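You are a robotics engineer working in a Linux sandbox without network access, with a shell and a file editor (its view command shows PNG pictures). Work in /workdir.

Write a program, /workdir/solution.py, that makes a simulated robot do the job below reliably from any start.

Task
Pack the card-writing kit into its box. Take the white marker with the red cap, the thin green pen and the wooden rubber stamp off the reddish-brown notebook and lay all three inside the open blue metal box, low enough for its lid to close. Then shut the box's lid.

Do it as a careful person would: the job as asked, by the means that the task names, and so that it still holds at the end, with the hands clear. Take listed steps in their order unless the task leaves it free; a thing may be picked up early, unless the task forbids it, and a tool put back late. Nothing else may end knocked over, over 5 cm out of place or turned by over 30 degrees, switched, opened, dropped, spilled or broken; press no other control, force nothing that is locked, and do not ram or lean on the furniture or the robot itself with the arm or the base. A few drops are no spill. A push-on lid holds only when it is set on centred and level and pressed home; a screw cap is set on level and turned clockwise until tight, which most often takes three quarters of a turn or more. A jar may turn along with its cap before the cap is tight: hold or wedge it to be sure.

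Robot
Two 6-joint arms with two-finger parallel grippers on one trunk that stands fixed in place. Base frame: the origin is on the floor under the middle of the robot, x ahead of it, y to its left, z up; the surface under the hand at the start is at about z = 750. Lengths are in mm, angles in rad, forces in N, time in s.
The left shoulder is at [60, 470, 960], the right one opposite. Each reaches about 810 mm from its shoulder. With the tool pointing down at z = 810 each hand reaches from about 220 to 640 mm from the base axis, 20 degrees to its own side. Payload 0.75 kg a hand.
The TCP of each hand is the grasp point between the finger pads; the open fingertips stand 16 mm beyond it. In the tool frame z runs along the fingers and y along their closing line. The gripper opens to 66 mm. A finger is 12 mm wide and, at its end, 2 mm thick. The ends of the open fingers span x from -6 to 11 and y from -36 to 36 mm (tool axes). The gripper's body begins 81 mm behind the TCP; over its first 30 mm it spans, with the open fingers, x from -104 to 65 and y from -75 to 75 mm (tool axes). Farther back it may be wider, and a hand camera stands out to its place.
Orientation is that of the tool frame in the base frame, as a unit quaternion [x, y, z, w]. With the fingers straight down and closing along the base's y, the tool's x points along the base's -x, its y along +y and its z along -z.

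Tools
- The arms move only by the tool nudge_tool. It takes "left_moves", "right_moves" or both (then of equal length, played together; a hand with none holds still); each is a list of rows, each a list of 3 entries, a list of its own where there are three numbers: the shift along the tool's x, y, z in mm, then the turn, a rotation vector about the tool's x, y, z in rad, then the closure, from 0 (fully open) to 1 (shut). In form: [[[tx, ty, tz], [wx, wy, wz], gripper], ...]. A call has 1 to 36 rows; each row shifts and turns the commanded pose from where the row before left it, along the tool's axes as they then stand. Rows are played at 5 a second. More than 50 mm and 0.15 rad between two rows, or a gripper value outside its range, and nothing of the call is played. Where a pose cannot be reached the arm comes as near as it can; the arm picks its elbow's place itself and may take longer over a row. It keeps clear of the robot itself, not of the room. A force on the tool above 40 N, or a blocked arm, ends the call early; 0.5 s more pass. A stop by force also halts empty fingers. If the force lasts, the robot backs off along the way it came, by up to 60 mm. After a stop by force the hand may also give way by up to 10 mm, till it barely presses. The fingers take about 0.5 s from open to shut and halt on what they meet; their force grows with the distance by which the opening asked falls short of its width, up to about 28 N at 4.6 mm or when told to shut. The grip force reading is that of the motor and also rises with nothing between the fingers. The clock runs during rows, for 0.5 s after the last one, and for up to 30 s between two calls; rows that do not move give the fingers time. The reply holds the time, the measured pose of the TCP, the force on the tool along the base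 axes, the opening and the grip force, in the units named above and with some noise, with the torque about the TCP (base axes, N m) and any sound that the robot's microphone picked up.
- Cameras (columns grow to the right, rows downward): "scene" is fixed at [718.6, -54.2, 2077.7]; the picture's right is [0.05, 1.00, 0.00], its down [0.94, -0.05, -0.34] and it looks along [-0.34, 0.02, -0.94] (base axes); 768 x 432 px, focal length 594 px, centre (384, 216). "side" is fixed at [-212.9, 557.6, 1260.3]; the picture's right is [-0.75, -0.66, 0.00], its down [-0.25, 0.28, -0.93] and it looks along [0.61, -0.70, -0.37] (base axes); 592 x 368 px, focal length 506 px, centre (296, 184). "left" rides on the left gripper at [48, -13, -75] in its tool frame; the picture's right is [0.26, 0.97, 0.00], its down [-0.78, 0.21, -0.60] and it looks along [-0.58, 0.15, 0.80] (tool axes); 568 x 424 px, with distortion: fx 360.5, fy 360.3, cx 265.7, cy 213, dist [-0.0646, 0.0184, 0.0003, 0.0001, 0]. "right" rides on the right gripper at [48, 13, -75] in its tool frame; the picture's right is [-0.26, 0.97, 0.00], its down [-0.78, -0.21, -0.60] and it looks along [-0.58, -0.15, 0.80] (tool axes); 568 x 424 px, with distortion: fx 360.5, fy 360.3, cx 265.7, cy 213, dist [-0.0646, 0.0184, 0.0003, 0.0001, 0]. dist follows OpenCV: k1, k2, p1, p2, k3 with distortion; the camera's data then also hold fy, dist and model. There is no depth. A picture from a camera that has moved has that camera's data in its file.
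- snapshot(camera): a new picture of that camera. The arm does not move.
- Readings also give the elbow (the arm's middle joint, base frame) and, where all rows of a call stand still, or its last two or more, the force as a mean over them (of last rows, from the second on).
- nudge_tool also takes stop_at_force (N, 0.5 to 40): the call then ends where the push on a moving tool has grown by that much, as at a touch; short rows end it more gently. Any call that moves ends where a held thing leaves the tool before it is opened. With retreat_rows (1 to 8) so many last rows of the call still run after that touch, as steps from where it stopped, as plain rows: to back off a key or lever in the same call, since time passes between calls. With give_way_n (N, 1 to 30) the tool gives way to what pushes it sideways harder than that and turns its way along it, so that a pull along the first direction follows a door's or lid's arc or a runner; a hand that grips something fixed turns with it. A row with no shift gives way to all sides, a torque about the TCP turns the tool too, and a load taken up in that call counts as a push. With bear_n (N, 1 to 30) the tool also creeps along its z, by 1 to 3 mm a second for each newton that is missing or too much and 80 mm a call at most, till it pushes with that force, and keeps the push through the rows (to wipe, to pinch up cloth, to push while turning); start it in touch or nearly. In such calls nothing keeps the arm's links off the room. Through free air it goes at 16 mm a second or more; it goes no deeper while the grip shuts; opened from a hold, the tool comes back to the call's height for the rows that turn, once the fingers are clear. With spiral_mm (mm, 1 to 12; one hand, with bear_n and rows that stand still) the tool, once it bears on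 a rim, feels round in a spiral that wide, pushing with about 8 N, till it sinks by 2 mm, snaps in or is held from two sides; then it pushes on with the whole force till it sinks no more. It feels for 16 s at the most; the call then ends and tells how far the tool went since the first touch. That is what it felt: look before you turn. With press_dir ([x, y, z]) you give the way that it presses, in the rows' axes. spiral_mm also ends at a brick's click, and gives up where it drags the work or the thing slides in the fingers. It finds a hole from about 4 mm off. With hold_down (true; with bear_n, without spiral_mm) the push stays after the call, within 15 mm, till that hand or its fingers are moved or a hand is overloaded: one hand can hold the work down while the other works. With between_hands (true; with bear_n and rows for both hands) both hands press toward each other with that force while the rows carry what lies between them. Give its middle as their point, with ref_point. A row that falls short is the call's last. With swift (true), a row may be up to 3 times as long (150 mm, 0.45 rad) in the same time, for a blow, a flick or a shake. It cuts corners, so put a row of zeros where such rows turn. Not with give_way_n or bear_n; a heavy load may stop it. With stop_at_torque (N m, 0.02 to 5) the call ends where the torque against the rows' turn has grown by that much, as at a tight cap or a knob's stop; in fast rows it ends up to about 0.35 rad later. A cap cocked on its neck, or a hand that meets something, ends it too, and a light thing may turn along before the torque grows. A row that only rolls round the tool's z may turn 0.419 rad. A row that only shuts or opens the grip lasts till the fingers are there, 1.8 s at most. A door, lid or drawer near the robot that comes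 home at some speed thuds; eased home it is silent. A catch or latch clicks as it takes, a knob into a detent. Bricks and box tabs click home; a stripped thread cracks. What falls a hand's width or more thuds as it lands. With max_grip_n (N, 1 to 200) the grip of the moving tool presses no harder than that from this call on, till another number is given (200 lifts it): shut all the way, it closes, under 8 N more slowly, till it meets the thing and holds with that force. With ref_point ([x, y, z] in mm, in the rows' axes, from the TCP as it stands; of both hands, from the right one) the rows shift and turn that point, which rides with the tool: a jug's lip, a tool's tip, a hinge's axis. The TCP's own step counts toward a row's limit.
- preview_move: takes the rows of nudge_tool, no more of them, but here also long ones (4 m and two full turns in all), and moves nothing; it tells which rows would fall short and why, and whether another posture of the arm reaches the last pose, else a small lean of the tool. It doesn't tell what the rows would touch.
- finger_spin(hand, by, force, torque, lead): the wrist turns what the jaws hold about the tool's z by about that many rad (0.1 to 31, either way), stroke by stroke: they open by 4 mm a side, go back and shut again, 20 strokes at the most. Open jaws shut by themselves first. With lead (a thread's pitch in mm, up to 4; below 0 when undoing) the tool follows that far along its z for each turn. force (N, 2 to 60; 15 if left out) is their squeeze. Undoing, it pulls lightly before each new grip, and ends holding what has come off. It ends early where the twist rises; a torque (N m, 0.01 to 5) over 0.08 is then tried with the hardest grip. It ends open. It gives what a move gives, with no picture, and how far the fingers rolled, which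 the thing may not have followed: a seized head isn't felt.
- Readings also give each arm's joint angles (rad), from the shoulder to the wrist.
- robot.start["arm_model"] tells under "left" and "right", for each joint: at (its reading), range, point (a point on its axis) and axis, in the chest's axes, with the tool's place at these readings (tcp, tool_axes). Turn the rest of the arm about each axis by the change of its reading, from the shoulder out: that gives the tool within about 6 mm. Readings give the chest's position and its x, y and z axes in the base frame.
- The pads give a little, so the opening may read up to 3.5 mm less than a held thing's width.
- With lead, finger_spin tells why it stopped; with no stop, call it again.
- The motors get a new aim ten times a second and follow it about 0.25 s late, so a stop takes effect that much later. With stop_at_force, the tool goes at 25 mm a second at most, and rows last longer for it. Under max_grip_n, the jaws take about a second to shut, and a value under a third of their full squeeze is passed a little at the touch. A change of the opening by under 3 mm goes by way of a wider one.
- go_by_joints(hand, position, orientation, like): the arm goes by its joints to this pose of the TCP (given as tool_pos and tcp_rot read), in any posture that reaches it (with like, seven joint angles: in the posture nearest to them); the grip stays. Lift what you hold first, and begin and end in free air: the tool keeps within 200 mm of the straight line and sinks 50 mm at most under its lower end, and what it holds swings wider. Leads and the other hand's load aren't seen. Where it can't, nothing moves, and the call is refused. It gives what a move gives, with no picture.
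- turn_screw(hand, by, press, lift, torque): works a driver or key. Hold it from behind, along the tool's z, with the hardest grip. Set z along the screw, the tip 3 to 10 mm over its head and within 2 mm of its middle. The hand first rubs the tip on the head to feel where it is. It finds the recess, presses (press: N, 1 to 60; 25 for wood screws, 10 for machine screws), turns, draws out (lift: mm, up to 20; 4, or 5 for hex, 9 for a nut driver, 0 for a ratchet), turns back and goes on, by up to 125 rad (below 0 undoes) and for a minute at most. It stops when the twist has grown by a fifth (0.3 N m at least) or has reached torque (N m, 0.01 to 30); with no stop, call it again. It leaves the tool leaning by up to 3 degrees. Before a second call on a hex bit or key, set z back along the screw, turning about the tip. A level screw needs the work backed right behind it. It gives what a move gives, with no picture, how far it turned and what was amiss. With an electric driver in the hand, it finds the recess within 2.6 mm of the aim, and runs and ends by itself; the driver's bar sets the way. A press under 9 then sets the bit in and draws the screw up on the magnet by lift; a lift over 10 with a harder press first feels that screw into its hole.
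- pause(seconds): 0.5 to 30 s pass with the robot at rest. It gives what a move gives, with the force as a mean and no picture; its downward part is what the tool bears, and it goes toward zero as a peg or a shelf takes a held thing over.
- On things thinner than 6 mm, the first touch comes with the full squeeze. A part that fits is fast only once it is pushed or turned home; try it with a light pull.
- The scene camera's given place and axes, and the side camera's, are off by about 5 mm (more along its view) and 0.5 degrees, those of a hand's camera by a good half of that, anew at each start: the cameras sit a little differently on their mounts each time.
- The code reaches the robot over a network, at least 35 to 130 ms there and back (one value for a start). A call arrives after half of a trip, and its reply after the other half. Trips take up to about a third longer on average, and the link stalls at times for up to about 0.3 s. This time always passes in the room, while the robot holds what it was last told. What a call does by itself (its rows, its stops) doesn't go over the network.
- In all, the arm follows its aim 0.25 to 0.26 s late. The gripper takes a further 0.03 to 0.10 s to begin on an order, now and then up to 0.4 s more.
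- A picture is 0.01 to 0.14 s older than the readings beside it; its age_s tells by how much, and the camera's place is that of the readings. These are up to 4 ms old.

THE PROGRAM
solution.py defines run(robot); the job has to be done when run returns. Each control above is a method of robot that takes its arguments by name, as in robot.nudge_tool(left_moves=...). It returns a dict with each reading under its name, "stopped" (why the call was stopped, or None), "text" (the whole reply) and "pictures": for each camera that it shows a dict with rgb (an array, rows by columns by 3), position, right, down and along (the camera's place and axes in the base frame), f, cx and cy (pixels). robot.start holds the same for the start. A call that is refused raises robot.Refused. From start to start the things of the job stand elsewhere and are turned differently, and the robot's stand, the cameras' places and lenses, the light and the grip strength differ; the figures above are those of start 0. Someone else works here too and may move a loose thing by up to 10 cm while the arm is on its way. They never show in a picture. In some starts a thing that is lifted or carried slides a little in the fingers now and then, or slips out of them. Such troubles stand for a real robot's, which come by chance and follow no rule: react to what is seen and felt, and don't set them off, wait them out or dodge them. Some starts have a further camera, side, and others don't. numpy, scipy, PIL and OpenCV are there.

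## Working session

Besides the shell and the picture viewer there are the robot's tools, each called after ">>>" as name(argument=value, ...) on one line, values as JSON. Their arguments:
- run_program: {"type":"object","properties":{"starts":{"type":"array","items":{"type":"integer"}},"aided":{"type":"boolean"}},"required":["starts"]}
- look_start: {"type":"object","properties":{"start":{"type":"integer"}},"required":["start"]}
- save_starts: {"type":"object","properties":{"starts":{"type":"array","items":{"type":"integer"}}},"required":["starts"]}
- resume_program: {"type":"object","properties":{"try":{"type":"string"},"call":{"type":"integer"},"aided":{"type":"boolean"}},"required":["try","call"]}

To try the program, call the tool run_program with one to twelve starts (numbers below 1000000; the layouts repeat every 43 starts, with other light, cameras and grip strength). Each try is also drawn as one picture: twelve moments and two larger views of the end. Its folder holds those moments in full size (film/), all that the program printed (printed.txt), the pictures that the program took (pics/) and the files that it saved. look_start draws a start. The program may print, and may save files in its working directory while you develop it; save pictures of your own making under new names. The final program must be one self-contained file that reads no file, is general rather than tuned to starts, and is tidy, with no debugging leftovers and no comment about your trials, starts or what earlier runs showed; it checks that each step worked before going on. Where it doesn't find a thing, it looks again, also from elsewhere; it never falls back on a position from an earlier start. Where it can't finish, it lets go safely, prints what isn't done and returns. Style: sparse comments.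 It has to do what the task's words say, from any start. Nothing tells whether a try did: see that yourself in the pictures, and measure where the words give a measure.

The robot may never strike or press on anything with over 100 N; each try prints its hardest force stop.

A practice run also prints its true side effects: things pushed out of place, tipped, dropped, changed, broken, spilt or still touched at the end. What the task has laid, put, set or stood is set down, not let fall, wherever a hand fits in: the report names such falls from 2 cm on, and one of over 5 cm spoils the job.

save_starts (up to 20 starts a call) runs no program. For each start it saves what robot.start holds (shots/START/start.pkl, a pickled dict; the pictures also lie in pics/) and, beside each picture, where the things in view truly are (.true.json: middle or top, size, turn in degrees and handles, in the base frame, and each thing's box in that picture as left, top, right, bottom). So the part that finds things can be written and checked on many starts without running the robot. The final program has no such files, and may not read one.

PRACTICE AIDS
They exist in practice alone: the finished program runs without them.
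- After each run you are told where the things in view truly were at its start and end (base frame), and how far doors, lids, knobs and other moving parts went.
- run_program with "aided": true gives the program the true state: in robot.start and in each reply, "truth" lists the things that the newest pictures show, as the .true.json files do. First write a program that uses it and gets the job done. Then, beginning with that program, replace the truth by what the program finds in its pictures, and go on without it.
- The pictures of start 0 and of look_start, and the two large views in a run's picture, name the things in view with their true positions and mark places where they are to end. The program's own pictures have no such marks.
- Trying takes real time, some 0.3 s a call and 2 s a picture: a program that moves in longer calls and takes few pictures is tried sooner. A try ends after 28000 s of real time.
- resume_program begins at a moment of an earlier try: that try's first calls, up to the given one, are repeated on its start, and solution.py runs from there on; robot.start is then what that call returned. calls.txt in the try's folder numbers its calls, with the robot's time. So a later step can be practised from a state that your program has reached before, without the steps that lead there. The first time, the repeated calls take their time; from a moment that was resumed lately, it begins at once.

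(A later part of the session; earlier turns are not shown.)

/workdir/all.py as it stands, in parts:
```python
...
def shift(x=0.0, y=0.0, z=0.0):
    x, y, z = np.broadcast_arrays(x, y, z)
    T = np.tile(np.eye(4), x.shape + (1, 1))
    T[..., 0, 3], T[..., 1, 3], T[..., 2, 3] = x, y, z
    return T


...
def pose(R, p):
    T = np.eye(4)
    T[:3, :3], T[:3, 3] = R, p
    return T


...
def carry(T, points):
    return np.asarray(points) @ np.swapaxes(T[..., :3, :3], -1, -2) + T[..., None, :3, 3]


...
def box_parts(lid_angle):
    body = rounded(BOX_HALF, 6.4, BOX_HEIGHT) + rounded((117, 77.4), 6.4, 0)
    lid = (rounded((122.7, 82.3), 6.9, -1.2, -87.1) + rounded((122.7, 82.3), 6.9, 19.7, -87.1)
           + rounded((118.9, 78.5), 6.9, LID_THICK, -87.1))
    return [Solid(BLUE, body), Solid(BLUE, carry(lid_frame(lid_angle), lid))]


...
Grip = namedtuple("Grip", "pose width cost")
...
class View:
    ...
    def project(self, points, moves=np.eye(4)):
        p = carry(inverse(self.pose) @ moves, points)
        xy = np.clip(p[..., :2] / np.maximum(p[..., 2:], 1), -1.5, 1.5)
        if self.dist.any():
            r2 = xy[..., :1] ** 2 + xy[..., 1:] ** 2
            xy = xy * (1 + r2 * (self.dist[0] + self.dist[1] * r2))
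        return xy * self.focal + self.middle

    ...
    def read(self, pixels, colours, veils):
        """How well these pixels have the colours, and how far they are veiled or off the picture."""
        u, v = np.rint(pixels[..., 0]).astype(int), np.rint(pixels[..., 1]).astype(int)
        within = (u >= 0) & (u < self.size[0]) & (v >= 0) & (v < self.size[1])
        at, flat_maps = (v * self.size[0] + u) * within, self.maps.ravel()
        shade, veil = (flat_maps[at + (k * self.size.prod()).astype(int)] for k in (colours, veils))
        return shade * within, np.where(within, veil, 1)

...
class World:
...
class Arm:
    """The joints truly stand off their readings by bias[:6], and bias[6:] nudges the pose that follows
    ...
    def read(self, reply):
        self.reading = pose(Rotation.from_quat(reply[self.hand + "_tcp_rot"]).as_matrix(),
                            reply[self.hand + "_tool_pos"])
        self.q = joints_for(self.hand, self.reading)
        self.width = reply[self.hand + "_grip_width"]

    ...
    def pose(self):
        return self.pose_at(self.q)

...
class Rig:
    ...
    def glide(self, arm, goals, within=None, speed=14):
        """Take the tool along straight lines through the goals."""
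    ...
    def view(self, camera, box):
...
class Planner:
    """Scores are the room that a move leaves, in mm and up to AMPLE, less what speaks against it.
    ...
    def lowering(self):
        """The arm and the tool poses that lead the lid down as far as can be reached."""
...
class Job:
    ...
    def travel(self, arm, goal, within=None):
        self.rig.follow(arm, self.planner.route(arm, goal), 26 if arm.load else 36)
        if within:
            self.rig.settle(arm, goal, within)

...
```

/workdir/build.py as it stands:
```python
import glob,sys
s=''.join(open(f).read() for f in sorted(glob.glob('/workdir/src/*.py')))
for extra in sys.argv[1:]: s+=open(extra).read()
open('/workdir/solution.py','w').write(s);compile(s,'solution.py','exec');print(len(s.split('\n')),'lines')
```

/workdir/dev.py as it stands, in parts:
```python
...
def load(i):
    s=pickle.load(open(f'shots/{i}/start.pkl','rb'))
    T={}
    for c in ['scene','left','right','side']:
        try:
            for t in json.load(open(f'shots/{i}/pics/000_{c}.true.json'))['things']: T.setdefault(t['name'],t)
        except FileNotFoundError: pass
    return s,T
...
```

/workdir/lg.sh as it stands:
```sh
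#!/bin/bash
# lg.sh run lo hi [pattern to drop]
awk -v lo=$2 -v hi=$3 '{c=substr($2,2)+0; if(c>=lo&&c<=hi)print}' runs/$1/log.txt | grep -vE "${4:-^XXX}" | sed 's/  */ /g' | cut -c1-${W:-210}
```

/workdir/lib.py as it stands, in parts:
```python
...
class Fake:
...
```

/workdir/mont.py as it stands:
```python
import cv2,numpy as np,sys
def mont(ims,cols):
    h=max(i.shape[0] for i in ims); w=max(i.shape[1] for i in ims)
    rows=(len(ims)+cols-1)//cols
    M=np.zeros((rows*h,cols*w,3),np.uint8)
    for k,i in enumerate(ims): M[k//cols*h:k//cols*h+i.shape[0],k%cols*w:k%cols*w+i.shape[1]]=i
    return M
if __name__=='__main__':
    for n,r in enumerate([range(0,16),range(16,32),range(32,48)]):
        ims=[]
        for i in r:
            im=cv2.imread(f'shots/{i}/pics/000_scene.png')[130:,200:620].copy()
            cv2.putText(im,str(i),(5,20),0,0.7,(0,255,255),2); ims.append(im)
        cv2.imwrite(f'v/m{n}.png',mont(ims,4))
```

View /workdir/v/a.png

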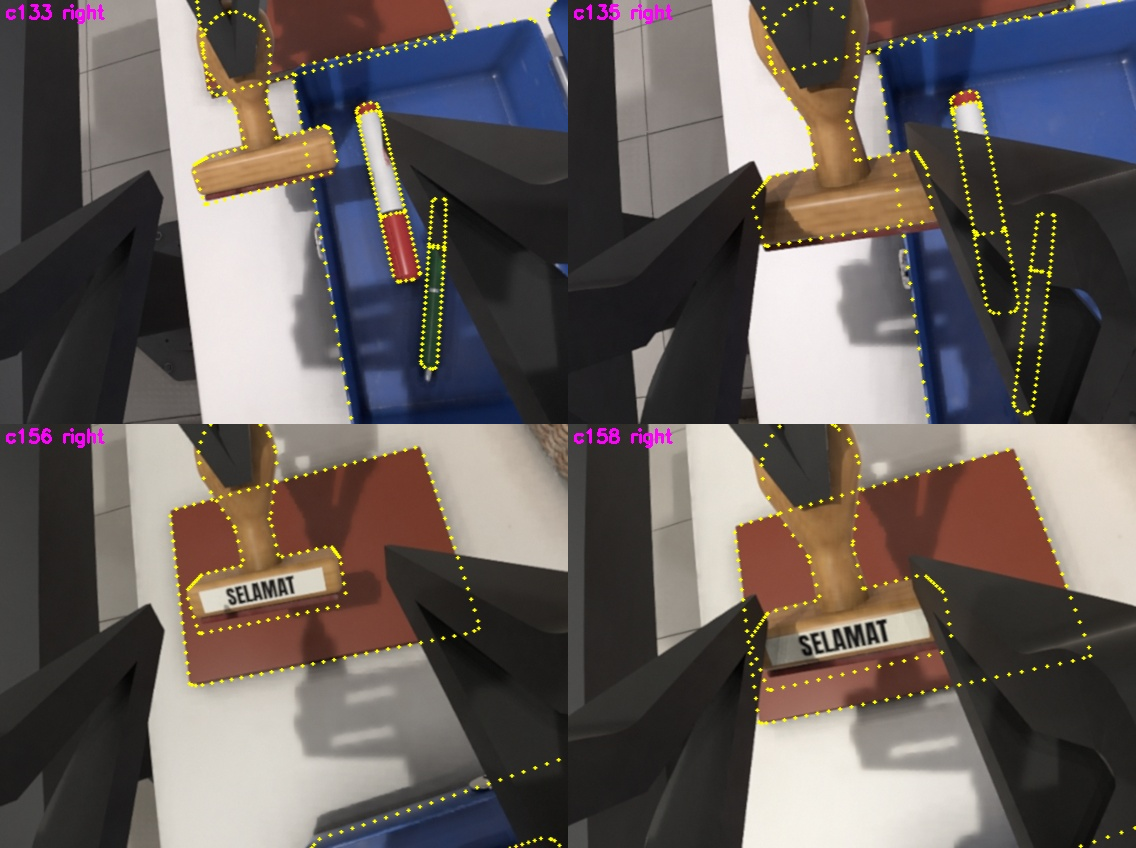

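```bash
cd /workdir && for r in 011_start21 011_start22; do echo == $r; grep -E "survey|truth|TROUBLE|PLAN|PASS|SET_DOWN|TEXT" runs/$r/log.txt | sed 's/  */ /g' | sed -E 's/(survey lid [0-9]+ b [^|]*)\|.*/\1/; s/(truth b [^|]*\| l [^|]*\| n [^|]*)\|.*/\1/' | cut -c1-130; done
```

```text
== 011_start21
 6.9 c3 survey lid 105 b (485 -41 750) tilt0 yaw-15 0.99/1.00 
 6.9 c3 truth b (493 -44 776) 165.0 | l (459 -170 884) None | n (400 190 757) -90.0 
 6.9 c5 PLAN marker left pick 12 (465 160 780) tilt0 yaw-90
 21.1 c7 survey lid 105 b (485 -41 750) tilt0 yaw-15 0.99/0.97 
 21.1 c7 truth b (493 -44 776) 165.0 | l (459 -170 884) None | n (400 190 757) -90.0 
 49.9 c29 SET_DOWN left
 59.7 c31 survey lid 105 b (485 -41 750) tilt0 yaw-15 0.99/0.83 
 59.7 c31 truth b (493 -44 776) 165.0 | l (459 -170 884) None | n (400 190 757) -90.0 
 69.3 c37 survey lid 105 b (485 -41 750) tilt0 yaw-15 0.99/0.84 
 69.3 c37 truth b (493 -44 776) 165.0 | l (459 -170 884) None | n (400 190 757) -90.0 
 98.0 c55 survey lid 105 b (485 -41 750) tilt0 yaw-15 0.99/1.00 
 98.0 c55 truth b (493 -44 776) 165.0 | l (459 -170 884) None | n (400 190 757) -90.0 
 98.0 c57 PLAN pen left pick 20 (404 162 782) tilt15 yaw89
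110.3 c59 survey lid 105 b (485 -41 750) tilt0 yaw-15 0.99/1.00 
110.3 c59 truth b (493 -44 776) 165.0 | l (459 -170 884) None | n (400 190 757) -90.0 
135.6 c77 SET_DOWN left
142.2 c79 survey lid 105 b (485 -41 750) tilt0 yaw-15 0.99/0.85 
142.2 c79 truth b (493 -44 776) 165.0 | l (459 -170 884) None | n (400 190 757) -90.0 
145.3 c81 survey lid 105 b (485 -41 750) tilt0 yaw-15 0.99/0.85 
145.3 c81 truth b (493 -44 776) 165.0 | l (459 -170 884) None | n (400 190 757) -90.0 
175.6 c101 survey lid 105 b (485 -40 750) tilt0 yaw-15 0.99/1.00 
175.6 c101 truth b (493 -43 776) 165.0 | l (459 -169 884) None | n (400 190 757) -90.0 
175.6 c103 PLAN stamp left pick 26 (334 190 829) tilt0 yaw-85
184.6 c105 survey lid 105 b (485 -40 750) tilt0 yaw-15 0.99/1.00 
184.6 c105 truth b (493 -43 776) 165.0 | l (459 -169 884) None | n (400 190 757) -90.0 
201.0 c115 PASS left -2 (392 85 905) tilt55 yaw-0
240.7 c132 SET_DOWN right
248.4 c134 survey lid 105 b (485 -40 750) tilt0 yaw-15 0.99/0.91 
248.4 c134 truth b (493 -43 776) 165.0 | l (459 -169 884) None | n (400 190 757) -90.0 
254.8 c138 survey lid 105 b (485 -40 750) tilt0 yaw-15 0.99/0.91 
254.8 c138 truth b (493 -43 776) 165.0 | l (459 -169 884) None | n (400 190 757) -90.0 
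282.7 c154 survey lid 105 b (485 -40 750) tilt0 yaw-15 0.99/1.00 
282.7 c154 truth b (493 -43 776) 165.0 | l (459 -169 884) None | n (400 190 757) -90.0 
282.7 c154 PLAN lid right 9 (335 -138 941) tilt90 yaw-5 (374 -0 915) tilt90 yaw75
296.4 c157 survey lid 105 b (485 -40 750) tilt0 yaw-15 0.99/1.00 
296.4 c157 truth b (493 -43 776) 165.0 | l (459 -169 884) None | n (400 190 757) -90.0 
318.6 c163 survey lid 105 b (425 -55 750) tilt0 yaw-5 0.97/1.00 
318.6 c163 truth b (433 -59 776) 175.0 | l (421 -188 884) None | n (400 190 757) -90.0 
318.6 c163 PLAN lid right 11 (330 -185 953) tilt61 yaw151 (346 -11 890) tilt70 yaw-133
330.8 c166 survey lid 105 b (425 -55 750) tilt0 yaw-5 0.98/1.00 
330.8 c166 truth b (433 -59 776) 175.0 | l (421 -188 884) None | n (400 190 757) -90.0 
352.7 c172 survey lid 105 b (406 -34 750) tilt0 yaw-6 0.98/1.00 
352.7 c172 truth b (414 -37 776) 174.0 | l (401 -166 884) None | n (400 190 757) -90.0 
352.7 c172 PLAN lid right 10 (276 -160 953) tilt61 yaw150 (292 3 906) tilt68 yaw-137
364.9 c175 survey lid 105 b (406 -34 750) tilt0 yaw-6 0.98/1.00 
364.9 c175 truth b (414 -37 776) 174.0 | l (401 -166 884) None | n (400 190 757) -90.0 
385.9 c180 survey lid 105 b (394 -13 750) tilt0 yaw-10 0.97/1.00 
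385.9 c180 truth b (401 -16 776) 170.0 | l (379 -144 884) None | n (400 190 757) -90.0 
385.9 c180 PLAN lid left 9 (255 -125 945) tilt60 yaw170 (281 22 922) tilt67 yaw-142
401.6 c185 survey lid 105 b (394 -13 750) tilt0 yaw-10 0.97/1.00 
401.6 c185 truth b (401 -16 776) 170.0 | l (379 -144 884) None | n (400 190 757) -90.0 
420.0 c189 TEXT None ['heard: click']
420.0 c190 survey lid 0 b (369 21 750) tilt0 yaw-18 0.80/1.00 
420.0 c190 truth b (377 18 776) 163.0 | l (378 21 826) None | n (404 197 757) -93.0 
420.0 c190 PLAN press left (446 65 844) tilt0 yaw-48
425.0 c192 survey lid 0 b (368 20 750) tilt0 yaw-17 0.82/0.67 
425.0 c192 truth b (377 18 776) 163.0 | l (378 21 826) None | n (404 197 757) -93.0 
== 011_start22
 6.9 c3 survey lid 105 b (394 -149 750) tilt0 yaw-72 0.88/1.00 
 6.9 c3 truth b (392 -147 776) 108.0 | l (268 -187 884) None | n (400 90 757) -90.0 
 6.9 c5 PLAN marker left pick 13 (475 90 780) tilt0 yaw89
 23.0 c7 survey lid 105 b (394 -149 750) tilt0 yaw-72 0.87/1.00 
 23.0 c7 truth b (392 -147 776) 108.0 | l (268 -187 884) None | n (400 90 757) -90.0 
 53.9 c31 PASS left 24 (340 58 886) tilt55 yaw180
101.6 c51 SET_DOWN right
107.7 c53 survey lid 105 b (394 -149 750) tilt0 yaw-72 0.90/0.85 
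107.7 c53 truth b (392 -147 776) 108.0 | l (268 -187 884) None | n (400 90 757) -90.0 
112.2 c56 survey lid 105 b (394 -149 750) tilt0 yaw-72 0.89/0.89 
112.2 c56 truth b (392 -147 776) 108.0 | l (268 -187 884) None | n (400 90 757) -90.0 
137.2 c74 survey lid 105 b (394 -149 750) tilt0 yaw-72 0.88/1.00 
137.2 c74 truth b (392 -147 776) 108.0 | l (268 -187 884) None | n (400 90 757) -90.0 
137.2 c76 PLAN pen left pick 20 (415 124 780) tilt15 yaw90
150.8 c78 survey lid 105 b (394 -149 750) tilt0 yaw-72 0.88/1.00 
150.8 c78 truth b (392 -147 776) 108.0 | l (268 -187 884) None | n (400 90 757) -90.0 
172.5 c94 PASS left 14 (377 78 888) tilt56 yaw13
210.3 c108 SET_DOWN right
215.2 c110 survey lid 105 b (394 -149 750) tilt0 yaw-72 0.89/0.85 
215.2 c110 truth b (392 -147 776) 108.0 | l (268 -187 884) None | n (400 90 757) -90.0 
219.6 c113 survey lid 105 b (394 -149 750) tilt0 yaw-72 0.89/0.87 
219.6 c113 truth b (392 -147 776) 108.0 | l (268 -187 884) None | n (400 90 757) -90.0 
244.0 c127 survey lid 105 b (394 -149 750) tilt0 yaw-72 0.88/1.00 
244.0 c127 truth b (392 -147 776) 108.0 | l (268 -187 884) None | n (400 90 757) -90.0 
244.0 c129 PLAN stamp left pick 26 (342 89 829) tilt0 yaw90
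258.2 c131 survey lid 105 b (394 -149 750) tilt0 yaw-72 0.88/1.00 
258.2 c131 truth b (392 -147 776) 108.0 | l (268 -187 884) None | n (400 90 757) -90.0 
271.0 c138 PASS left 7 (348 84 904) tilt55 yaw0
299.8 c148 TROUBLE the right hand did not get to its place
306.6 c151 PASS left 8 (337 47 887) tilt59 yaw178
352.1 c167 TROUBLE the right hand missed the stamp
353.3 c168 PASS left 9 (337 97 887) tilt59 yaw178
399.1 c185 SET_DOWN right
404.8 c187 survey lid 105 b (394 -149 750) tilt0 yaw-72 0.89/0.83 
404.8 c187 truth b (392 -147 776) 108.0 | l (268 -187 884) None | n (400 90 757) -90.0 
409.0 c190 survey lid 105 b (394 -149 750) tilt0 yaw-72 0.89/0.84 
409.0 c190 truth b (392 -147 776) 108.0 | l (268 -187 884) None | n (400 90 757) -90.0 
430.2 c203 survey lid 105 b (394 -149 750) tilt0 yaw-72 0.88/1.00 
430.2 c203 truth b (392 -147 776) 108.0 | l (268 -187 884) None | n (400 90 757) -90.0 
430.2 c203 PLAN lid right 11 (290 -271 945) tilt90 yaw18 (455 -218 889) tilt90 yaw-162
442.5 c206 survey lid 105 b (394 -149 750) tilt0 yaw-72 0.89/1.00 
442.5 c206 truth b (392 -147 776) 108.0 | l (268 -187 884) None | n (400 90 757) -90.0 
466.6 c212 survey lid 105 b (394 -151 750) tilt0 yaw-73 0.87/1.00 
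466.6 c212 truth b (392 -149 776) 107.0 | l (268 -187 884) None | n (400 90 757) -90.0 
466.6 c212 PLAN lid right 11 (298 -303 945) tilt90 yaw17 (464 -253 889) tilt90 yaw-163
477.1 c214 survey lid 105 b (394 -151 750) tilt0 yaw-73 0.86/1.00 
477.1 c214 truth b (392 -149 776) 107.0 | l (268 -187 884) None | n (400 90 757) -90.0 
500.9 c220 survey lid 105 b (409 -176 750) tilt0 yaw-78 0.91/1.00 
500.9 c220 truth b (407 -174 776) 102.0 | l (280 -201 884) None | n (400 90 757) -90.0 
500.9 c220 PLAN lid right 12 (292 -286 953) tilt61 yaw-54 (473 -248 873) tilt73 yaw-132
512.0 c222 survey lid 105 b (409 -176 750) tilt0 yaw-78 0.91/1.00 
512.0 c222 truth b (407 -174 776) 102.0 | l (280 -201 884) None | n (400 90 757) -90.0 
534.9 c228 survey lid 75 b (425 -188 750) tilt0 yaw-78 0.86/1.00 
534.9 c228 truth b (427 -185 776) 103.0 | l (341 -205 895) None | n (400 90 757) -90.0 
534.9 c228 PLAN lid left 8 (345 -85 959) tilt61 yaw126 (447 -63 873) tilt73 yaw157
543.6 c230 survey lid 75 b (425 -188 750) tilt0 yaw-78 0.86/1.00 
543.6 c230 truth b (427 -185 776) 103.0 | l (341 -205 895) None | n (400 90 757) -90.0 
556.7 c233 TEXT None ['heard: click']
563.7 c235 survey lid 0 b (428 -186 750) tilt0 yaw-77 0.88/1.00 
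563.7 c235 truth b (427 -184 776) 103.0 | l (429 -184 826) None | n (400 90 757) -90.0 
563.7 c235 PLAN press right (505 -230 844) tilt0 yaw-47
569.7 c237 survey lid 0 b (427 -185 750) tilt0 yaw-77 0.89/0.70 
569.7 c237 truth b (427 -184 776) 103.0 | l (429 -184 826) None | n (400 90 757) -90.0 
589.3 c247 TROUBLE the lid stands 20 mm proud
589.3 c248 survey lid 0 b (428 -186 750) tilt0 yaw-77 0.87/1.00 
589.3 c248 truth b (427 -184 776) 103.0 | l (429 -184 826) None | n (400 90 757) -90.0 
589.3 c248 PLAN press right (505 -230 844) tilt0 yaw-77
596.4 c250 survey lid 0 b (427 -185 750) tilt0 yaw-77 0.89/0.64 
596.4 c250 truth b (427 -184 776) 103.0 | l (429 -184 826) None | n (400 90 757) -90.0 
```

```bash
cd /workdir && ./lg.sh 011_start21 154 190 "survey|truth"; echo; ./lg.sh 011_start22 203 250 "survey|truth"; echo; for r in 0 27; do grep -A12 "PLAN lid" runs/011_start$r/log.txt | grep -E "follow|PLAN|TEXT" | sed 's/  */ /g' | cut -c1-160; done; ls runs/011_start21/film runs/011_start22/film
```

```text
282.7 c154 PLAN lid right 9 (335 -138 941) tilt90 yaw-5 (374 -0 915) tilt90 yaw75
295.0 c155 follow r (274 -120 947) tilt89 yaw-144 miss [ 0.7 0.8 5.8 0.7 -1.1 0.3] w 65.7 F [-2.1, -12.4, 6.0]
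296.4 c156 follow r (273 -120 943) tilt90 yaw-146 miss [ 0.4 0.9 1.2 0.3 -0.4 -0. ] w 65.7 F [-0.9, -11.9, 5.5]
301.5 c158 follow r (335 -139 938) tilt90 yaw23 miss [-0.1 -0.7 -3. -0.1 0.2 0.3] w 65.7 F [1.7, 13.8, -9.7]
303.0 c159 follow r (335 -138 942) tilt90 yaw23 miss [-0.3 0.5 0.3 -0.1 0.2 -0.1] w 65.7 F [-0.5, -2.7, -9.0]
310.8 c160 follow r (375 0 914) tilt90 yaw74 miss [ 0.9 0.3 -0.4 -0.4 0.1 -0.4] w 65.7 F [-5.1, -22.2, 4.9]
314.1 c161 follow r (331 10 913) tilt90 yaw74 miss [ 5.9 -3.4 -1.8 -0.1 0.2 -0.8] w 65.7 F [0.7, -23.0, 4.0]
318.6 c162 follow r (212 -300 1070) tilt1 yaw56 miss [-3.4 -0.4 -0.1 0.9 -0.1 0.7] w 65.4 F [8.5, 9.7, 7.7]
318.6 c163 PLAN lid right 11 (330 -185 953) tilt61 yaw151 (346 -11 890) tilt70 yaw-133
329.3 c164 follow r (269 -187 985) tilt61 yaw151 miss [-4.2 1. 0.8 0.1 -0.1 1.1] w 65.4 F [0.8, -0.2, 4.8]
330.8 c165 follow r (271 -189 984) tilt61 yaw151 miss [-1.7 -0.5 0.2 -0.4 -0.3 0.4] w 65.4 F [-2.7, -11.8, -1.5]
335.0 c167 follow r (331 -184 951) tilt61 yaw150 miss [ 0.8 0.7 -1.3 0.4 0.1 -0.3] w 65.4 F [-6.6, -10.4, 2.5]
343.7 c169 follow r (347 -10 885) tilt70 yaw-133 miss [ 1.1 1. -5.4 -0.7 0.3 -0.1] w 65.6 F [-6.1, -25.2, 2.8]
346.8 c170 follow r (311 8 897) tilt71 yaw-134 miss [ 6.3 -3.9 -10.1 -1.6 0.6 -0.9] w 65.4 F [2.7, -12.2, -0.3]
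352.7 c171 follow r (211 -297 1066) tilt1 yaw55 miss [-3.8 2.5 -4.2 0.9 -0.3 0.2] w 65.3 F [8.9, 8.1, 7.6]
352.7 c172 PLAN lid right 10 (276 -160 953) tilt61 yaw150 (292 3 906) tilt68 yaw-137
363.3 c173 follow r (215 -164 981) tilt61 yaw151 miss [-4.1 -1.7 -3.5 -0.5 -0.1 -0. ] w 65.3 F [1.2, 1.9, 6.1]
364.9 c174 follow r (218 -161 983) tilt61 yaw151 miss [-1.1 1.2 -1.1 -0.6 -0.1 0.5] w 65.3 F [-0.9, 3.0, -8.0]
369.5 c176 follow r (275 -158 953) tilt61 yaw150 miss [-0.4 1.9 -0.3 0.3 0. 0.2] w 65.3 F [-3.2, -5.9, 3.0]
377.0 c177 follow r (291 3 900) tilt68 yaw-136 miss [-1.3 -0.8 -6.1 -0.9 0.4 0.3] w 65.9 F [-3.7, -25.3, 2.3]
380.0 c178 follow r (257 21 917) tilt68 yaw-138 miss [ 6.2 -3.1 -7.9 -1.1 0.6 -1.1] w 65.7 F [1.8, -34.4, -1.7]
385.9 c179 follow r (211 -299 1067) tilt1 yaw55 miss [-3.5 1.3 -2.7 0.6 -0.2 0.3] w 65.6 F [7.2, 9.6, 7.6]
385.9 c180 PLAN lid left 9 (255 -125 945) tilt60 yaw170 (281 22 922) tilt67 yaw-142
397.0 c181 follow l (197 -113 976) tilt61 yaw169 miss [-2.6 1.6 -1.1 0.5 -0.8 0.1] w 65.9 F [-0.9, 10.7, 1.5]
398.5 c182 follow l (197 -115 980) tilt61 yaw169 miss [-2.4 -0.7 2.7 0.4 -0.7 -0.4] w 65.9 F [-0.8, 23.2, -2.5]
399.9 c183 follow l (199 -114 970) tilt59 yaw169 miss [-0.5 0.6 -6.8 0.4 0.5 -0.2] w 65.9 F [-0.3, 5.1, -2.6]
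401.6 c184 follow l (200 -115 978) tilt60 yaw169 miss [-0.1 -0.5 0.5 0.1 -0.1 -0.2] w 65.9 F [1.6, 9.1, -5.5]
406.2 c186 follow l (255 -127 945) tilt60 yaw170 miss [ 0.1 -2.2 0.5 -0.1 -0. -0.1] w 65.9 F [-2.7, 26.8, 0.8]
411.9 c187 follow l (283 24 916) tilt67 yaw-143 miss [ 1.4 2.6 -6.1 0.2 0.8 -0. ] w 65.9 F [3.2, -15.6, -9.6]
414.9 c188 follow l (245 48 937) tilt67 yaw-142 miss [ 3.6 2.9 -4. 0.7 -0.3 0.5] w 65.9 F [6.9, -17.3, -11.7]
420.0 c189 TEXT None ['heard: click']
420.0 c189 follow l (212 302 1076) tilt2 yaw-55 miss [-2.6 1.5 6.1 -1.8 -0.3 -0.4] w 65.9 F [1.6, -4.3, -5.2]
420.0 c190 PLAN press left (446 65 844) tilt0 yaw-48

430.2 c203 PLAN lid right 11 (290 -271 945) tilt90 yaw18 (455 -218 889) tilt90 yaw-162
441.1 c204 follow r (309 -330 948) tilt89 yaw22 miss [-0.3 2.8 2.8 1.4 -0.3 0.2] w 65.8 F [-10.9, -0.5, 5.2]
442.5 c205 follow r (310 -333 945) tilt90 yaw19 miss [ 0.1 -0.4 -0.2 0.3 -0.4 0.3] w 65.8 F [-2.1, 1.8, -7.5]
446.7 c207 follow r (289 -271 944) tilt90 yaw17 miss [-0.7 -0.2 -0.6 -0.2 -0. -0.1] w 65.8 F [12.5, -0.3, -9.6]
456.5 c209 follow r (455 -217 884) tilt90 yaw-162 miss [ 0.6 0.5 -4.9 -0.7 0.6 -0.3] w 65.8 F [-14.4, -4.1, 5.5]
459.7 c210 follow r (468 -264 886) tilt90 yaw-162 miss [-2.2 1.8 -2.8 -0.7 0.8 0.3] w 65.8 F [-17.1, 1.1, 4.6]
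466.6 c211 follow r (214 -302 1071) tilt0 yaw55 miss [-0.9 -1.6 1.6 -0.3 -0.4 -0. ] w 65.8 F [8.8, 9.1, 8.1]
466.6 c212 PLAN lid right 11 (298 -303 945) tilt90 yaw17 (464 -253 889) tilt90 yaw-163
477.1 c213 follow r (319 -365 946) tilt89 yaw19 miss [ 1.7 1.1 1.3 0.6 0. -0.2] w 65.8 F [5.4, -1.6, 4.8]
481.2 c215 follow r (299 -303 945) tilt90 yaw17 miss [ 0.8 0.2 -0.1 0.1 -0.2 -0.2] w 65.8 F [13.5, -2.6, -10.2]
491.1 c217 follow r (466 -254 886) tilt90 yaw-163 miss [ 2.5 -0.1 -2.9 -0.4 0.4 -0.4] w 65.8 F [-16.0, -2.7, 5.4]
494.1 c218 follow r (475 -297 884) tilt90 yaw-162 miss [-3.1 4.3 -4.3 -0.5 0.9 1.2] w 65.8 F [-20.4, 5.1, 5.3]
500.9 c219 follow r (217 -302 1069) tilt1 yaw54 miss [ 2.4 -1.9 -0.5 -0.5 -0.7 -0.8] w 65.8 F [9.6, 9.3, 8.3]
500.9 c220 PLAN lid right 12 (292 -286 953) tilt61 yaw-54 (473 -248 873) tilt73 yaw-132
512.0 c221 follow r (296 -344 983) tilt62 yaw-54 miss [ 0.3 -0.3 -1. 0.5 0.4 -0.4] w 65.8 F [3.2, -0.7, 7.0]
516.2 c223 follow r (293 -287 952) tilt61 yaw-55 miss [ 1.7 -0.6 -0.6 -0. 0.6 -0.3] w 65.8 F [3.1, -2.8, 7.3]
525.2 c225 follow r (472 -248 868) tilt73 yaw-133 miss [-0.7 0.2 -5.6 -0.4 0.5 -0.3] w 65.8 F [-21.8, -4.3, 4.9]
528.5 c226 follow r (498 -281 882) tilt74 yaw-132 miss [-3.7 4.7 -6.3 -0.4 1.6 1.2] w 65.8 F [-32.5, 1.0, 1.8]
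534.9 c227 follow r (217 -304 1068) tilt0 yaw55 miss [ 1.7 -3.8 -1.4 0. -0.5 -0.3] w 65.8 F [8.4, 9.0, 7.4]
534.9 c228 PLAN lid left 8 (345 -85 959) tilt61 yaw126 (447 -63 873) tilt73 yaw157
543.6 c229 follow l (342 -28 991) tilt61 yaw126 miss [ 0. -0.4 1. 0.1 -0.3 0.1] w 66.2 F [-8.5, 12.3, 1.4]
547.8 c231 follow l (345 -86 958) tilt61 yaw126 miss [-0.3 -1.3 -1. 0.2 -0.1 0.2] w 66.2 F [-8.9, 13.6, 2.7]
553.5 c232 follow l (449 -62 870) tilt73 yaw157 miss [ 2.1 1.3 -3.8 0.3 0.8 0.5] w 66.2 F [-18.6, 13.8, 5.0]
556.7 c233 TEXT None ['heard: click']
556.7 c233 follow l (456 -17 878) tilt73 yaw157 miss [-1.8 0.2 -9.8 0.4 1.3 -0.2] w 66.2 F [17.4, -14.0, -9.6]
563.7 c234 follow l (211 305 1074) tilt2 yaw-55 miss [-4.5 4.7 3.8 -1.1 -1.5 -0.3] w 66.2 F [8.5, -8.1, 5.8]
563.7 c235 PLAN press right (505 -230 844) tilt0 yaw-47
569.7 c236 follow r (508 -230 900) tilt0 yaw-47 miss [ 3.4 -0.3 -4. 0.3 0.3 -0.1] w 0.0 F [-17.6, -9.7, -1.1]
573.8 c238 follow r (505 -230 859) tilt1 yaw-47 miss [ 0.3 -0.3 -4.6 -0.5 0.1 -0.4] w 0.0 F [5.0, 2.5, 6.0]
575.4 c239 follow r (503 -233 856) tilt1 yaw-47 miss [-1.8 -3.4 -7.1 -0.4 0.9 -0.3] w 0.0 F [6.1, 4.5, -2.7]
577.0 c240 follow r (503 -232 857) tilt1 yaw-46 miss [-1.4 -2.2 -6. -0.7 0.6 0.1] w 0.0 F [-1.0, -0.9, -8.3]
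578.4 c241 follow r (507 -228 865) tilt1 yaw-47 miss [ 2. 1.9 1.4 0.4 -0.5 -0.3] w 0.0 F [1.6, -0.5, -6.8]
579.8 c242 follow r (505 -233 863) tilt0 yaw-47 miss [-0. -3.3 -0.8 -0.4 0.2 -0. ] w 0.0 F [7.5, 5.1, -6.2]
580.8 c243 step -3.0 [ 504.8 -233.2 862.9] F [14.2, 9.2, -1.4]
581.8 c244 step -3.0 [ 505.3 -233. 863.2] F [16.4, 10.2, 0.0]
582.8 c245 step 9.4 [ 503. -234.3 864. ] F [6.4, 3.8, -6.5]
585.0 c246 follow r (503 -233 924) tilt1 yaw-46 miss [ 0.1 1.2 0.3 0.2 -0. 0.5] w 0.0 F [-2.4, -1.4, -8.7]
589.3 c247 follow r (212 -302 1072) tilt1 yaw55 miss [-3. -2.2 2.7 0.1 -1.4 -0.2] w 66.0 F [8.8, 8.6, 5.9]
589.3 c247 TROUBLE the lid stands 20 mm proud
589.3 c248 PLAN press right (505 -230 844) tilt0 yaw-77
596.4 c249 follow r (504 -227 909) tilt1 yaw-76 miss [-0.9 2.6 5.1 0.8 -0.3 0.3] w 0.1 F [-19.6, -10.3, -1.8]

448.4 c211 PLAN lid right 10 (313 35 944) tilt64 yaw-140 (312 -126 905) tilt67 yaw133
459.6 c212 follow r (256 54 975) tilt65 yaw-139 miss [-1.4 2.1 2.4 -0.2 -0.7 0.4] w 65.6 F [-1.4, -30.1, -1.0]
461.1 c213 follow r (256 53 969) tilt65 yaw-139 miss [-1.1 1.4 -3.3 -0.4 -0.5 0.5] w 65.6 F [-1.5, 28.4, -0.2]
462.5 c214 follow r (257 52 969) tilt65 yaw-139 miss [-0.3 0.3 -2.7 -0.5 -0.2 0.1] w 65.6 F [-1.4, -5.8, -7.7]
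468.4 c216 follow r (313 34 941) tilt64 yaw-140 miss [ 0.1 -0.2 -3. -0.2 0.4 -0. ] w 65.6 F [2.9, 28.5, -3.1]
469.9 c217 follow r (313 34 943) tilt64 yaw-140 miss [-0.5 -1. -0.9 -0.1 0. -0.1] w 65.6 F [4.5, 17.4, -4.6]
478.9 c219 follow r (312 -128 909) tilt67 yaw132 miss [ 0.8 -1.2 4.5 1. 0.3 -0.4] w 65.7 F [1.0, 3.7, 5.9]
482.1 c220 TEXT None ['heard: click']
482.1 c220 follow r (269 -142 926) tilt67 yaw132 miss [ 0.5 -0.9 0.9 0.2 -0.2 -0.2] w 65.4 F [3.7, 11.2, -8.4]
487.2 c221 follow r (213 -302 1072) tilt1 yaw55 miss [-1.7 -1.6 1.6 0.9 -0.5 0.3] w 65.4 F [1.0, 1.8, -8.9]
346.9 c185 PLAN lid right 8 (221 63 944) tilt64 yaw-120 (263 -61 930) tilt62 yaw165
358.5 c186 follow r (160 60 976) tilt66 yaw-119 miss [-2.2 -0.1 4.3 -0.1 -1.4 0.4] w 65.4 F [3.2, -20.8, 0.3]
359.8 c187 follow r (161 62 973) tilt65 yaw-120 miss [-1.1 1.6 1.3 0.2 -0.4 0.5] w 65.4 F [1.7, -21.1, 0.7]
364.6 c189 follow r (221 61 941) tilt64 yaw-120 miss [ 0.4 -1.3 -2.6 -0.1 0. 0.3] w 65.4 F [-1.5, -0.4, 4.2]
371.6 c190 follow r (264 -64 923) tilt62 yaw166 miss [ 0.9 -2.8 -6.8 -0.5 0.7 -0.3] w 65.8 F [0.6, 14.0, -8.7]
374.5 c191 TEXT None ['heard: click']
374.5 c191 follow r (225 -87 953) tilt62 yaw165 miss [ 0.4 -2.7 -0.4 -0.1 0.1 -0.3] w 65.7 F [2.2, 13.3, -6.4]
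379.9 c192 follow r (216 -303 1070) tilt1 yaw55 miss [ 0.9 -3. 0.2 1.4 0.1 -0. ] w 65.7 F [1.7, 2.1, -9.6]
379.9 c193 PLAN press right (338 -110 844) tilt0 yaw-161
runs/011_start21/film:
00_0s.png
01_27s.png
02_60s.png
03_91s.png
04_123s.png
05_162s.png
06_219s.png
07_283s.png
08_353s.png
09_386s.png
10_420s.png
11_449s.png

runs/011_start22/film:
00_0s.png
01_29s.png
02_70s.png
03_119s.png
04_161s.png
05_220s.png
06_293s.png
07_405s.png
08_467s.png
09_535s.png
10_570s.png
11_622s.png
```

```bash
cd /workdir && cat > rs.py <<'E'
from lib import *
def shots(run): return pickle.load(open(f'runs/{run}/shots.pkl','rb'))
def pic(s):
    p=dict(s['pic']);p['rgb']=cv2.imdecode(p['rgb'],1);return p
def restore(run,s,which=None):
    """A job in the state of this shot."""
    job=Job(Fake(dev.load(int(run.split('start')[1])%43)[0]));w=job.world;st=s[which] if which else s
    things={t.name:t for t in [w.box,w.notebook]+w.items}
    for n,T in st['poses'].items(): things[n].pose=T
    w.held={things[n] for n in st['held']};w.lid_angle=st['lid'];w.box.parts=box_parts(w.lid_angle)
    w.last_seen={things[n]:p for n,p in st['last_seen'].items()};w.keep_out=st['keep_out']
    for h,a in st['arms'].items():
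        arm=job.rig.arms[h];vars(arm).update(a);arm.doubt=a['doubt'].copy()
        arm.load=a['load'] and things[a['load']];arm.grip=a['grip'] and Grip(*a['grip'])
    class R:
        def snapshot(self,camera): return {'pictures':{camera:pic(s)}}
    job.rig.robot=R()
    return job,things
def at(run,c): return [s for s in shots(run) if s['calls']==c][0]
E
python3 - <<'E'
from rs import *
ims=[]
for run,cs in (('011_start21',(157,166,175,185)),('011_start22',(206,214,222,230))):
    S=shots(run)
    for c in cs:
        s=[x for x in S if x['calls']==c][0];job,th=restore(run,s,'post');v=job.rig.view('scene',job.world.box)
        im=cv2.resize(v.rgb[...,::-1].astype(np.uint8),None,fx=3,fy=3,interpolation=cv2.INTER_CUBIC)
        ctr=v.project(job.world.box.pose[None,:3,3]+[-60,-30,120])[0]*3
        for a in job.arms:
            for u,w in (v.project(carry(a.pose,[(3,y,z) for y in (-33,33) for z in (15,-10,-40)]+[(0,y,-86) for y in (-75,75)]))+.5)*3-.5: cv2.circle(im,(int(u),int(w)),2,(0,255,255),-1)
        u,w=ctr.astype(int);ims.append(im[w-200:w+200,u-200:u+200])
cv2.imwrite('v/a.png',mont(ims,4))
E
```

```text
(no output)
```

View /workdir/v/a.png

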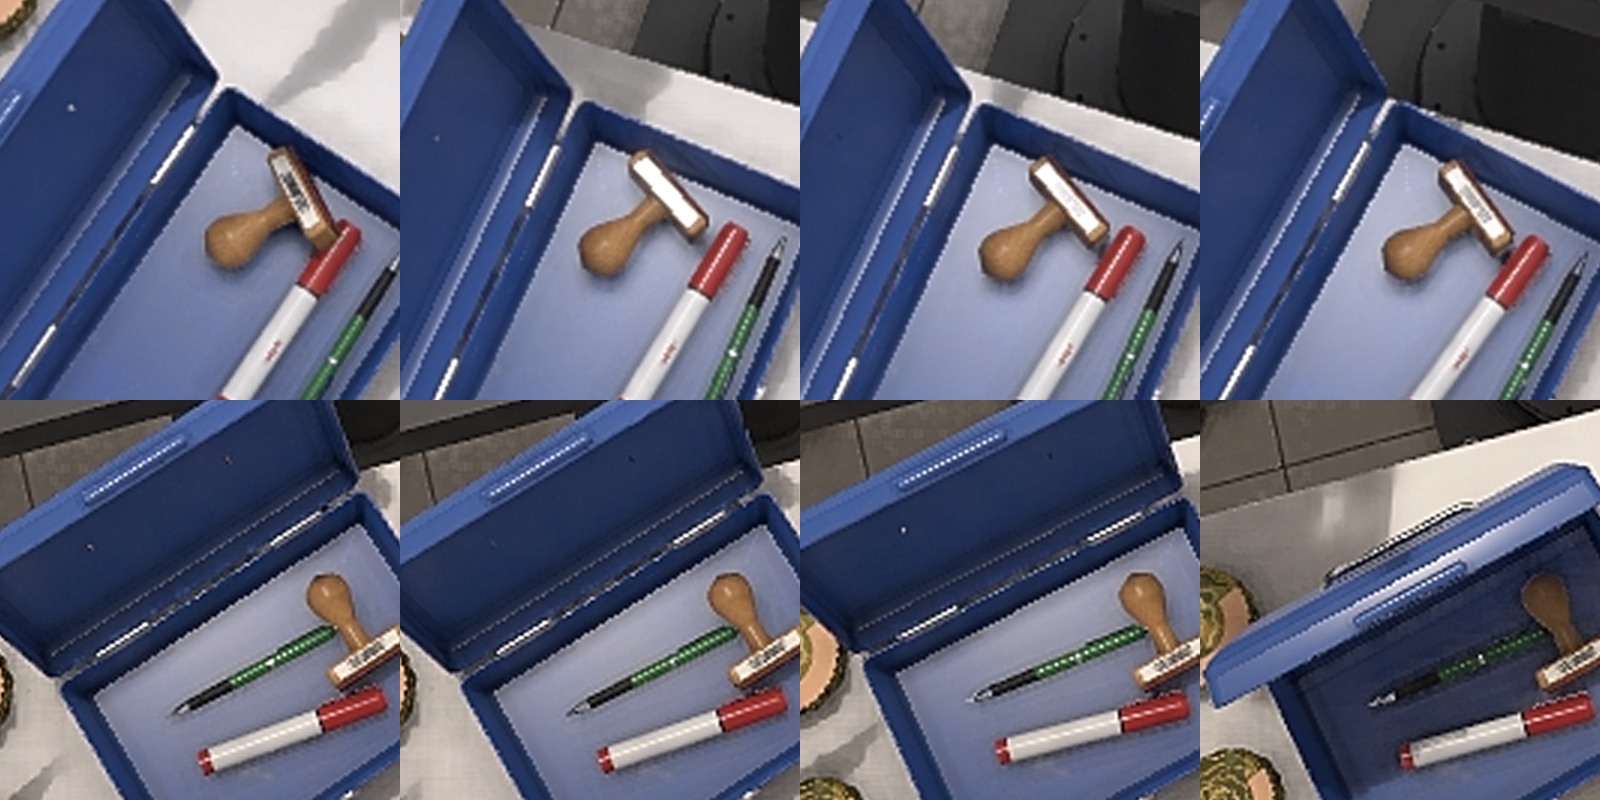

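```bash
cd /workdir && sed -n 150,164p runs/011_start21/calls.txt | cut -c1-150; cat > mkresume.py <<'E'
# mkresume.py run call body.py : dev build that restores the state after that (snapshot) call and runs body(job)
import sys,base64,pickle,subprocess
run,c,body=sys.argv[1],int(sys.argv[2]),sys.argv[3]
s=[x for x in pickle.load(open(f'runs/{run}/shots.pkl','rb')) if x['calls']==c][0]
blob=base64.b64encode(pickle.dumps(s['post'])).decode()
open('/tmp/res_tail.py','w').write(f'''
import base64
_ST = pickle.loads(base64.b64decode("{blob}"))
def _restore(robot):
    job = Job.__new__(Job); job.rig = Rig.__new__(Rig); job.rig.robot = robot; job.rig.arms = {{}}; job.world = w = World(); _S['job'] = job; _S['calls'] = {c}
    things = {{t.name: t for t in [w.box, w.notebook] + w.items}}
    for n, T in _ST['poses'].items(): things[n].pose = T
    w.held = {{things[n] for n in _ST['held']}}; w.lid_angle = _ST['lid']; w.box.parts = box_parts(w.lid_angle)
    w.last_seen = {{things[n]: p for n, p in _ST['last_seen'].items()}}; w.keep_out = _ST['keep_out']
    for h, a in _ST['arms'].items():
        arm = job.rig.arms[h] = Arm.__new__(Arm); vars(arm).update(a)
        arm.load = a['load'] and things[a['load']]; arm.grip = a['grip'] and Grip(*a['grip'])
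    job.planner = Planner(job.rig, w); job.arms = list(job.rig.arms.values())
    job.failures = dict.fromkeys(w.items + [w.box], 0); job.subject, job.shut = w.box, False
    return job
'''+open(body).read()+'''
_run = lambda robot: body(_restore(robot))
''')
subprocess.run(['python3','build.py','devtail.py','/tmp/res_tail.py'])
E
cat > /tmp/body.py <<'E'
def body(job):
    arm, poses = job.planner.lowering(); rig = job.rig
    def snap():
        for cam in ('scene', arm.hand): rig.robot.snapshot(camera=cam)
    job.travel(arm, poses[0] @ shift(z=-65), 3); snap()
    rig.glide(arm, poses[:1], 3, 10); snap()
    rig.glide(arm, poses[1:5], speed=10); snap()
    rig.glide(arm, poses[5:], speed=10); snap()
    rig.glide(arm, [poses[-1] @ shift(z=-25)], speed=6); snap()
    rig.glide(arm, [poses[-1] @ shift(z=-50)], speed=6); snap()
E
python3 mkresume.py 011_start21 154 /tmp/body.py
```

```text
150 273.0 s nudge_tool
151 274.4 s nudge_tool
152 274.5 s snapshot
153 282.7 s nudge_tool
154 282.8 s snapshot
155 295.0 s nudge_tool
156 296.4 s nudge_tool
157 296.6 s snapshot
158 301.5 s nudge_tool
159 303.0 s nudge_tool
160 310.8 s nudge_tool
161 314.1 s nudge_tool
162 318.6 s nudge_tool
163 318.7 s snapshot
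164 329.3 s nudge_tool
1586 lines
```

>>> resume_program(try="011_start21", call=154, aided=true)

```text
start 21: the program ran to its end; ended at 313 s after 20 calls; force stops 0; side effects: cash box lid is still touched; picture: runs/012_start21/film.png
truly, at the start (base frame, mm): marker pen middle [470.0, 190.0, 773.0], turned -90.0 degrees; cash box middle [493.0, -44.0, 776.0], turned 165.0 degrees; rubber stamp middle [340.0, 190.0, 803.0], turned -90.0 degrees; pen middle [410.0, 190.0, 769.0], turned -90.0 degrees; cash box lid middle [459.0, -170.0, 884.0], turned to 105.0 degrees (shut 0.0, open 105.0); large brocade gift tub middle [330.0, -270.0, 767.0], turned -90.0 degrees; notebook middle [400.0, 190.0, 757.0], turned -90.0 degrees; small brocade gift tub middle [450.0, -270.0, 768.0], turned -90.0 degrees
truly, at the end (base frame, mm): marker pen middle [429.0, 1.0, 763.0], turned 162.0 degrees; cash box middle [455.0, -27.0, 776.0], turned 167.0 degrees; rubber stamp middle [383.0, -35.0, 773.0], turned -129.0 degrees; pen middle [433.0, 41.0, 759.0], turned 167.0 degrees; cash box lid middle [448.0, -54.0, 875.0], turned to 36.6 degrees (shut 0.0, open 105.0); notebook middle [400.0, 190.0, 757.0], turned -90.0 degrees; large brocade gift tub middle [330.0, -270.0, 767.0], turned -90.0 degrees; small brocade gift tub middle [450.0, -270.0, 768.0], turned -90.0 degrees; lemon tart box middle [653.0, 246.0, 887.0], turned 5.0 degrees; brown hamper middle [400.0, 570.0, 812.0], turned -90.0 degrees; white flower sprig middle [713.0, 233.0, 899.0], turned -82.0 degrees; heat gun middle [693.0, -292.0, 782.0], turned 10.0 degrees; prayer mat case middle [655.0, 339.0, 954.0], turned 21.0 degrees
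truly, parts that move: cash box lid turns from 0 (shut) to 105 (open) degrees: 105 at the start, 33.6 to 105 on the way, 36.6 at the end; brown hamper lid turns from 0 (shut) to 110 (open) degrees: 110 at the start, 110 to 110 on the way, 110 at the end; heat gun switch slides from 0 (shut) to 21 (open) mm: 0 at the start, 0 to 0 on the way, 0 at the end
sim 312 s, real 113 s, cpu 5 s, 174 calls
```

```bash
cd /workdir && cat runs/012_start21/log.txt | cut -c1-170; ls runs/012_start21/pics | grep png | tr '\n' ' '; python3 - <<'E'
import cv2,glob,numpy as np
from mont import mont
fs=sorted(glob.glob('runs/012_start21/pics/*.png'))
sc=[cv2.resize(cv2.imread(f)[60:330,170:530],(400,300)) for f in fs if 'scene' in f][-6:]
h=[cv2.resize(cv2.imread(f),(400,300)) for f in fs if 'right' in f][-6:]
cv2.imwrite('v/a.png',mont(sc[:3]+h[:3]+sc[3:]+h[3:],3))
E
```

```text
  0.0 c154 PLAN lid right 9 (335 -138 941) tilt90 yaw-5 (374 -0 915) tilt90 yaw75
290.9 c155    follow r (273 -121 947) tilt89 yaw-165 miss [-0.   0.   5.2  0.3 -1.   0.2] w 65.7 F [-0.4, -0.1, 5.0]
292.4 c156    follow r (273 -119 943) tilt90 yaw-155 miss [ 0.2  1.7  1.1  0.2 -0.4  0.2] w 65.7 F [-2.0, -11.2, 4.1]
295.6 c159    follow r (335 -140 938) tilt90 yaw21 miss [-0.1 -1.5 -3.1 -0.1  0.2  0.1] w 65.7 F [1.9, 14.0, -10.0]
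297.0 c160    follow r (336 -138 943) tilt90 yaw7 miss [ 0.5  0.5  1.8 -0.   0.1 -0.2] w 65.7 F [0.9, -1.6, -9.9]
302.0 c163    follow r (357 -67 951) tilt90 yaw75 miss [ 1.  -1.   3.6  0.2 -0.4 -0.2] w 65.7 F [-4.6, -16.2, 5.0]
306.7 c166    follow r (374 2 911) tilt90 yaw75 miss [ 0.5  2.2 -3.1 -0.2  0.4  0.5] w 66.1 F [-5.6, -20.6, 6.2]
309.5 c169    follow r (356 1 912) tilt90 yaw73 miss [ 6.8 -5.  -3.   0.2  0.2 -1. ] w 66.1 F [4.7, -9.2, -5.0]
312.3 c172    follow r (325 12 915) tilt90 yaw74 miss [-0.1 -0.8  0.8 -0.   0.3 -0.2] w 66.1 F [1.7, -23.8, 4.4]
186_scene.png 189_scene.png 190_right.png 193_scene.png 194_right.png 196_scene.png 197_right.png 199_scene.png 200_right.png 202_scene.png 203_right.png 205_scene.png 206_right.png 
```

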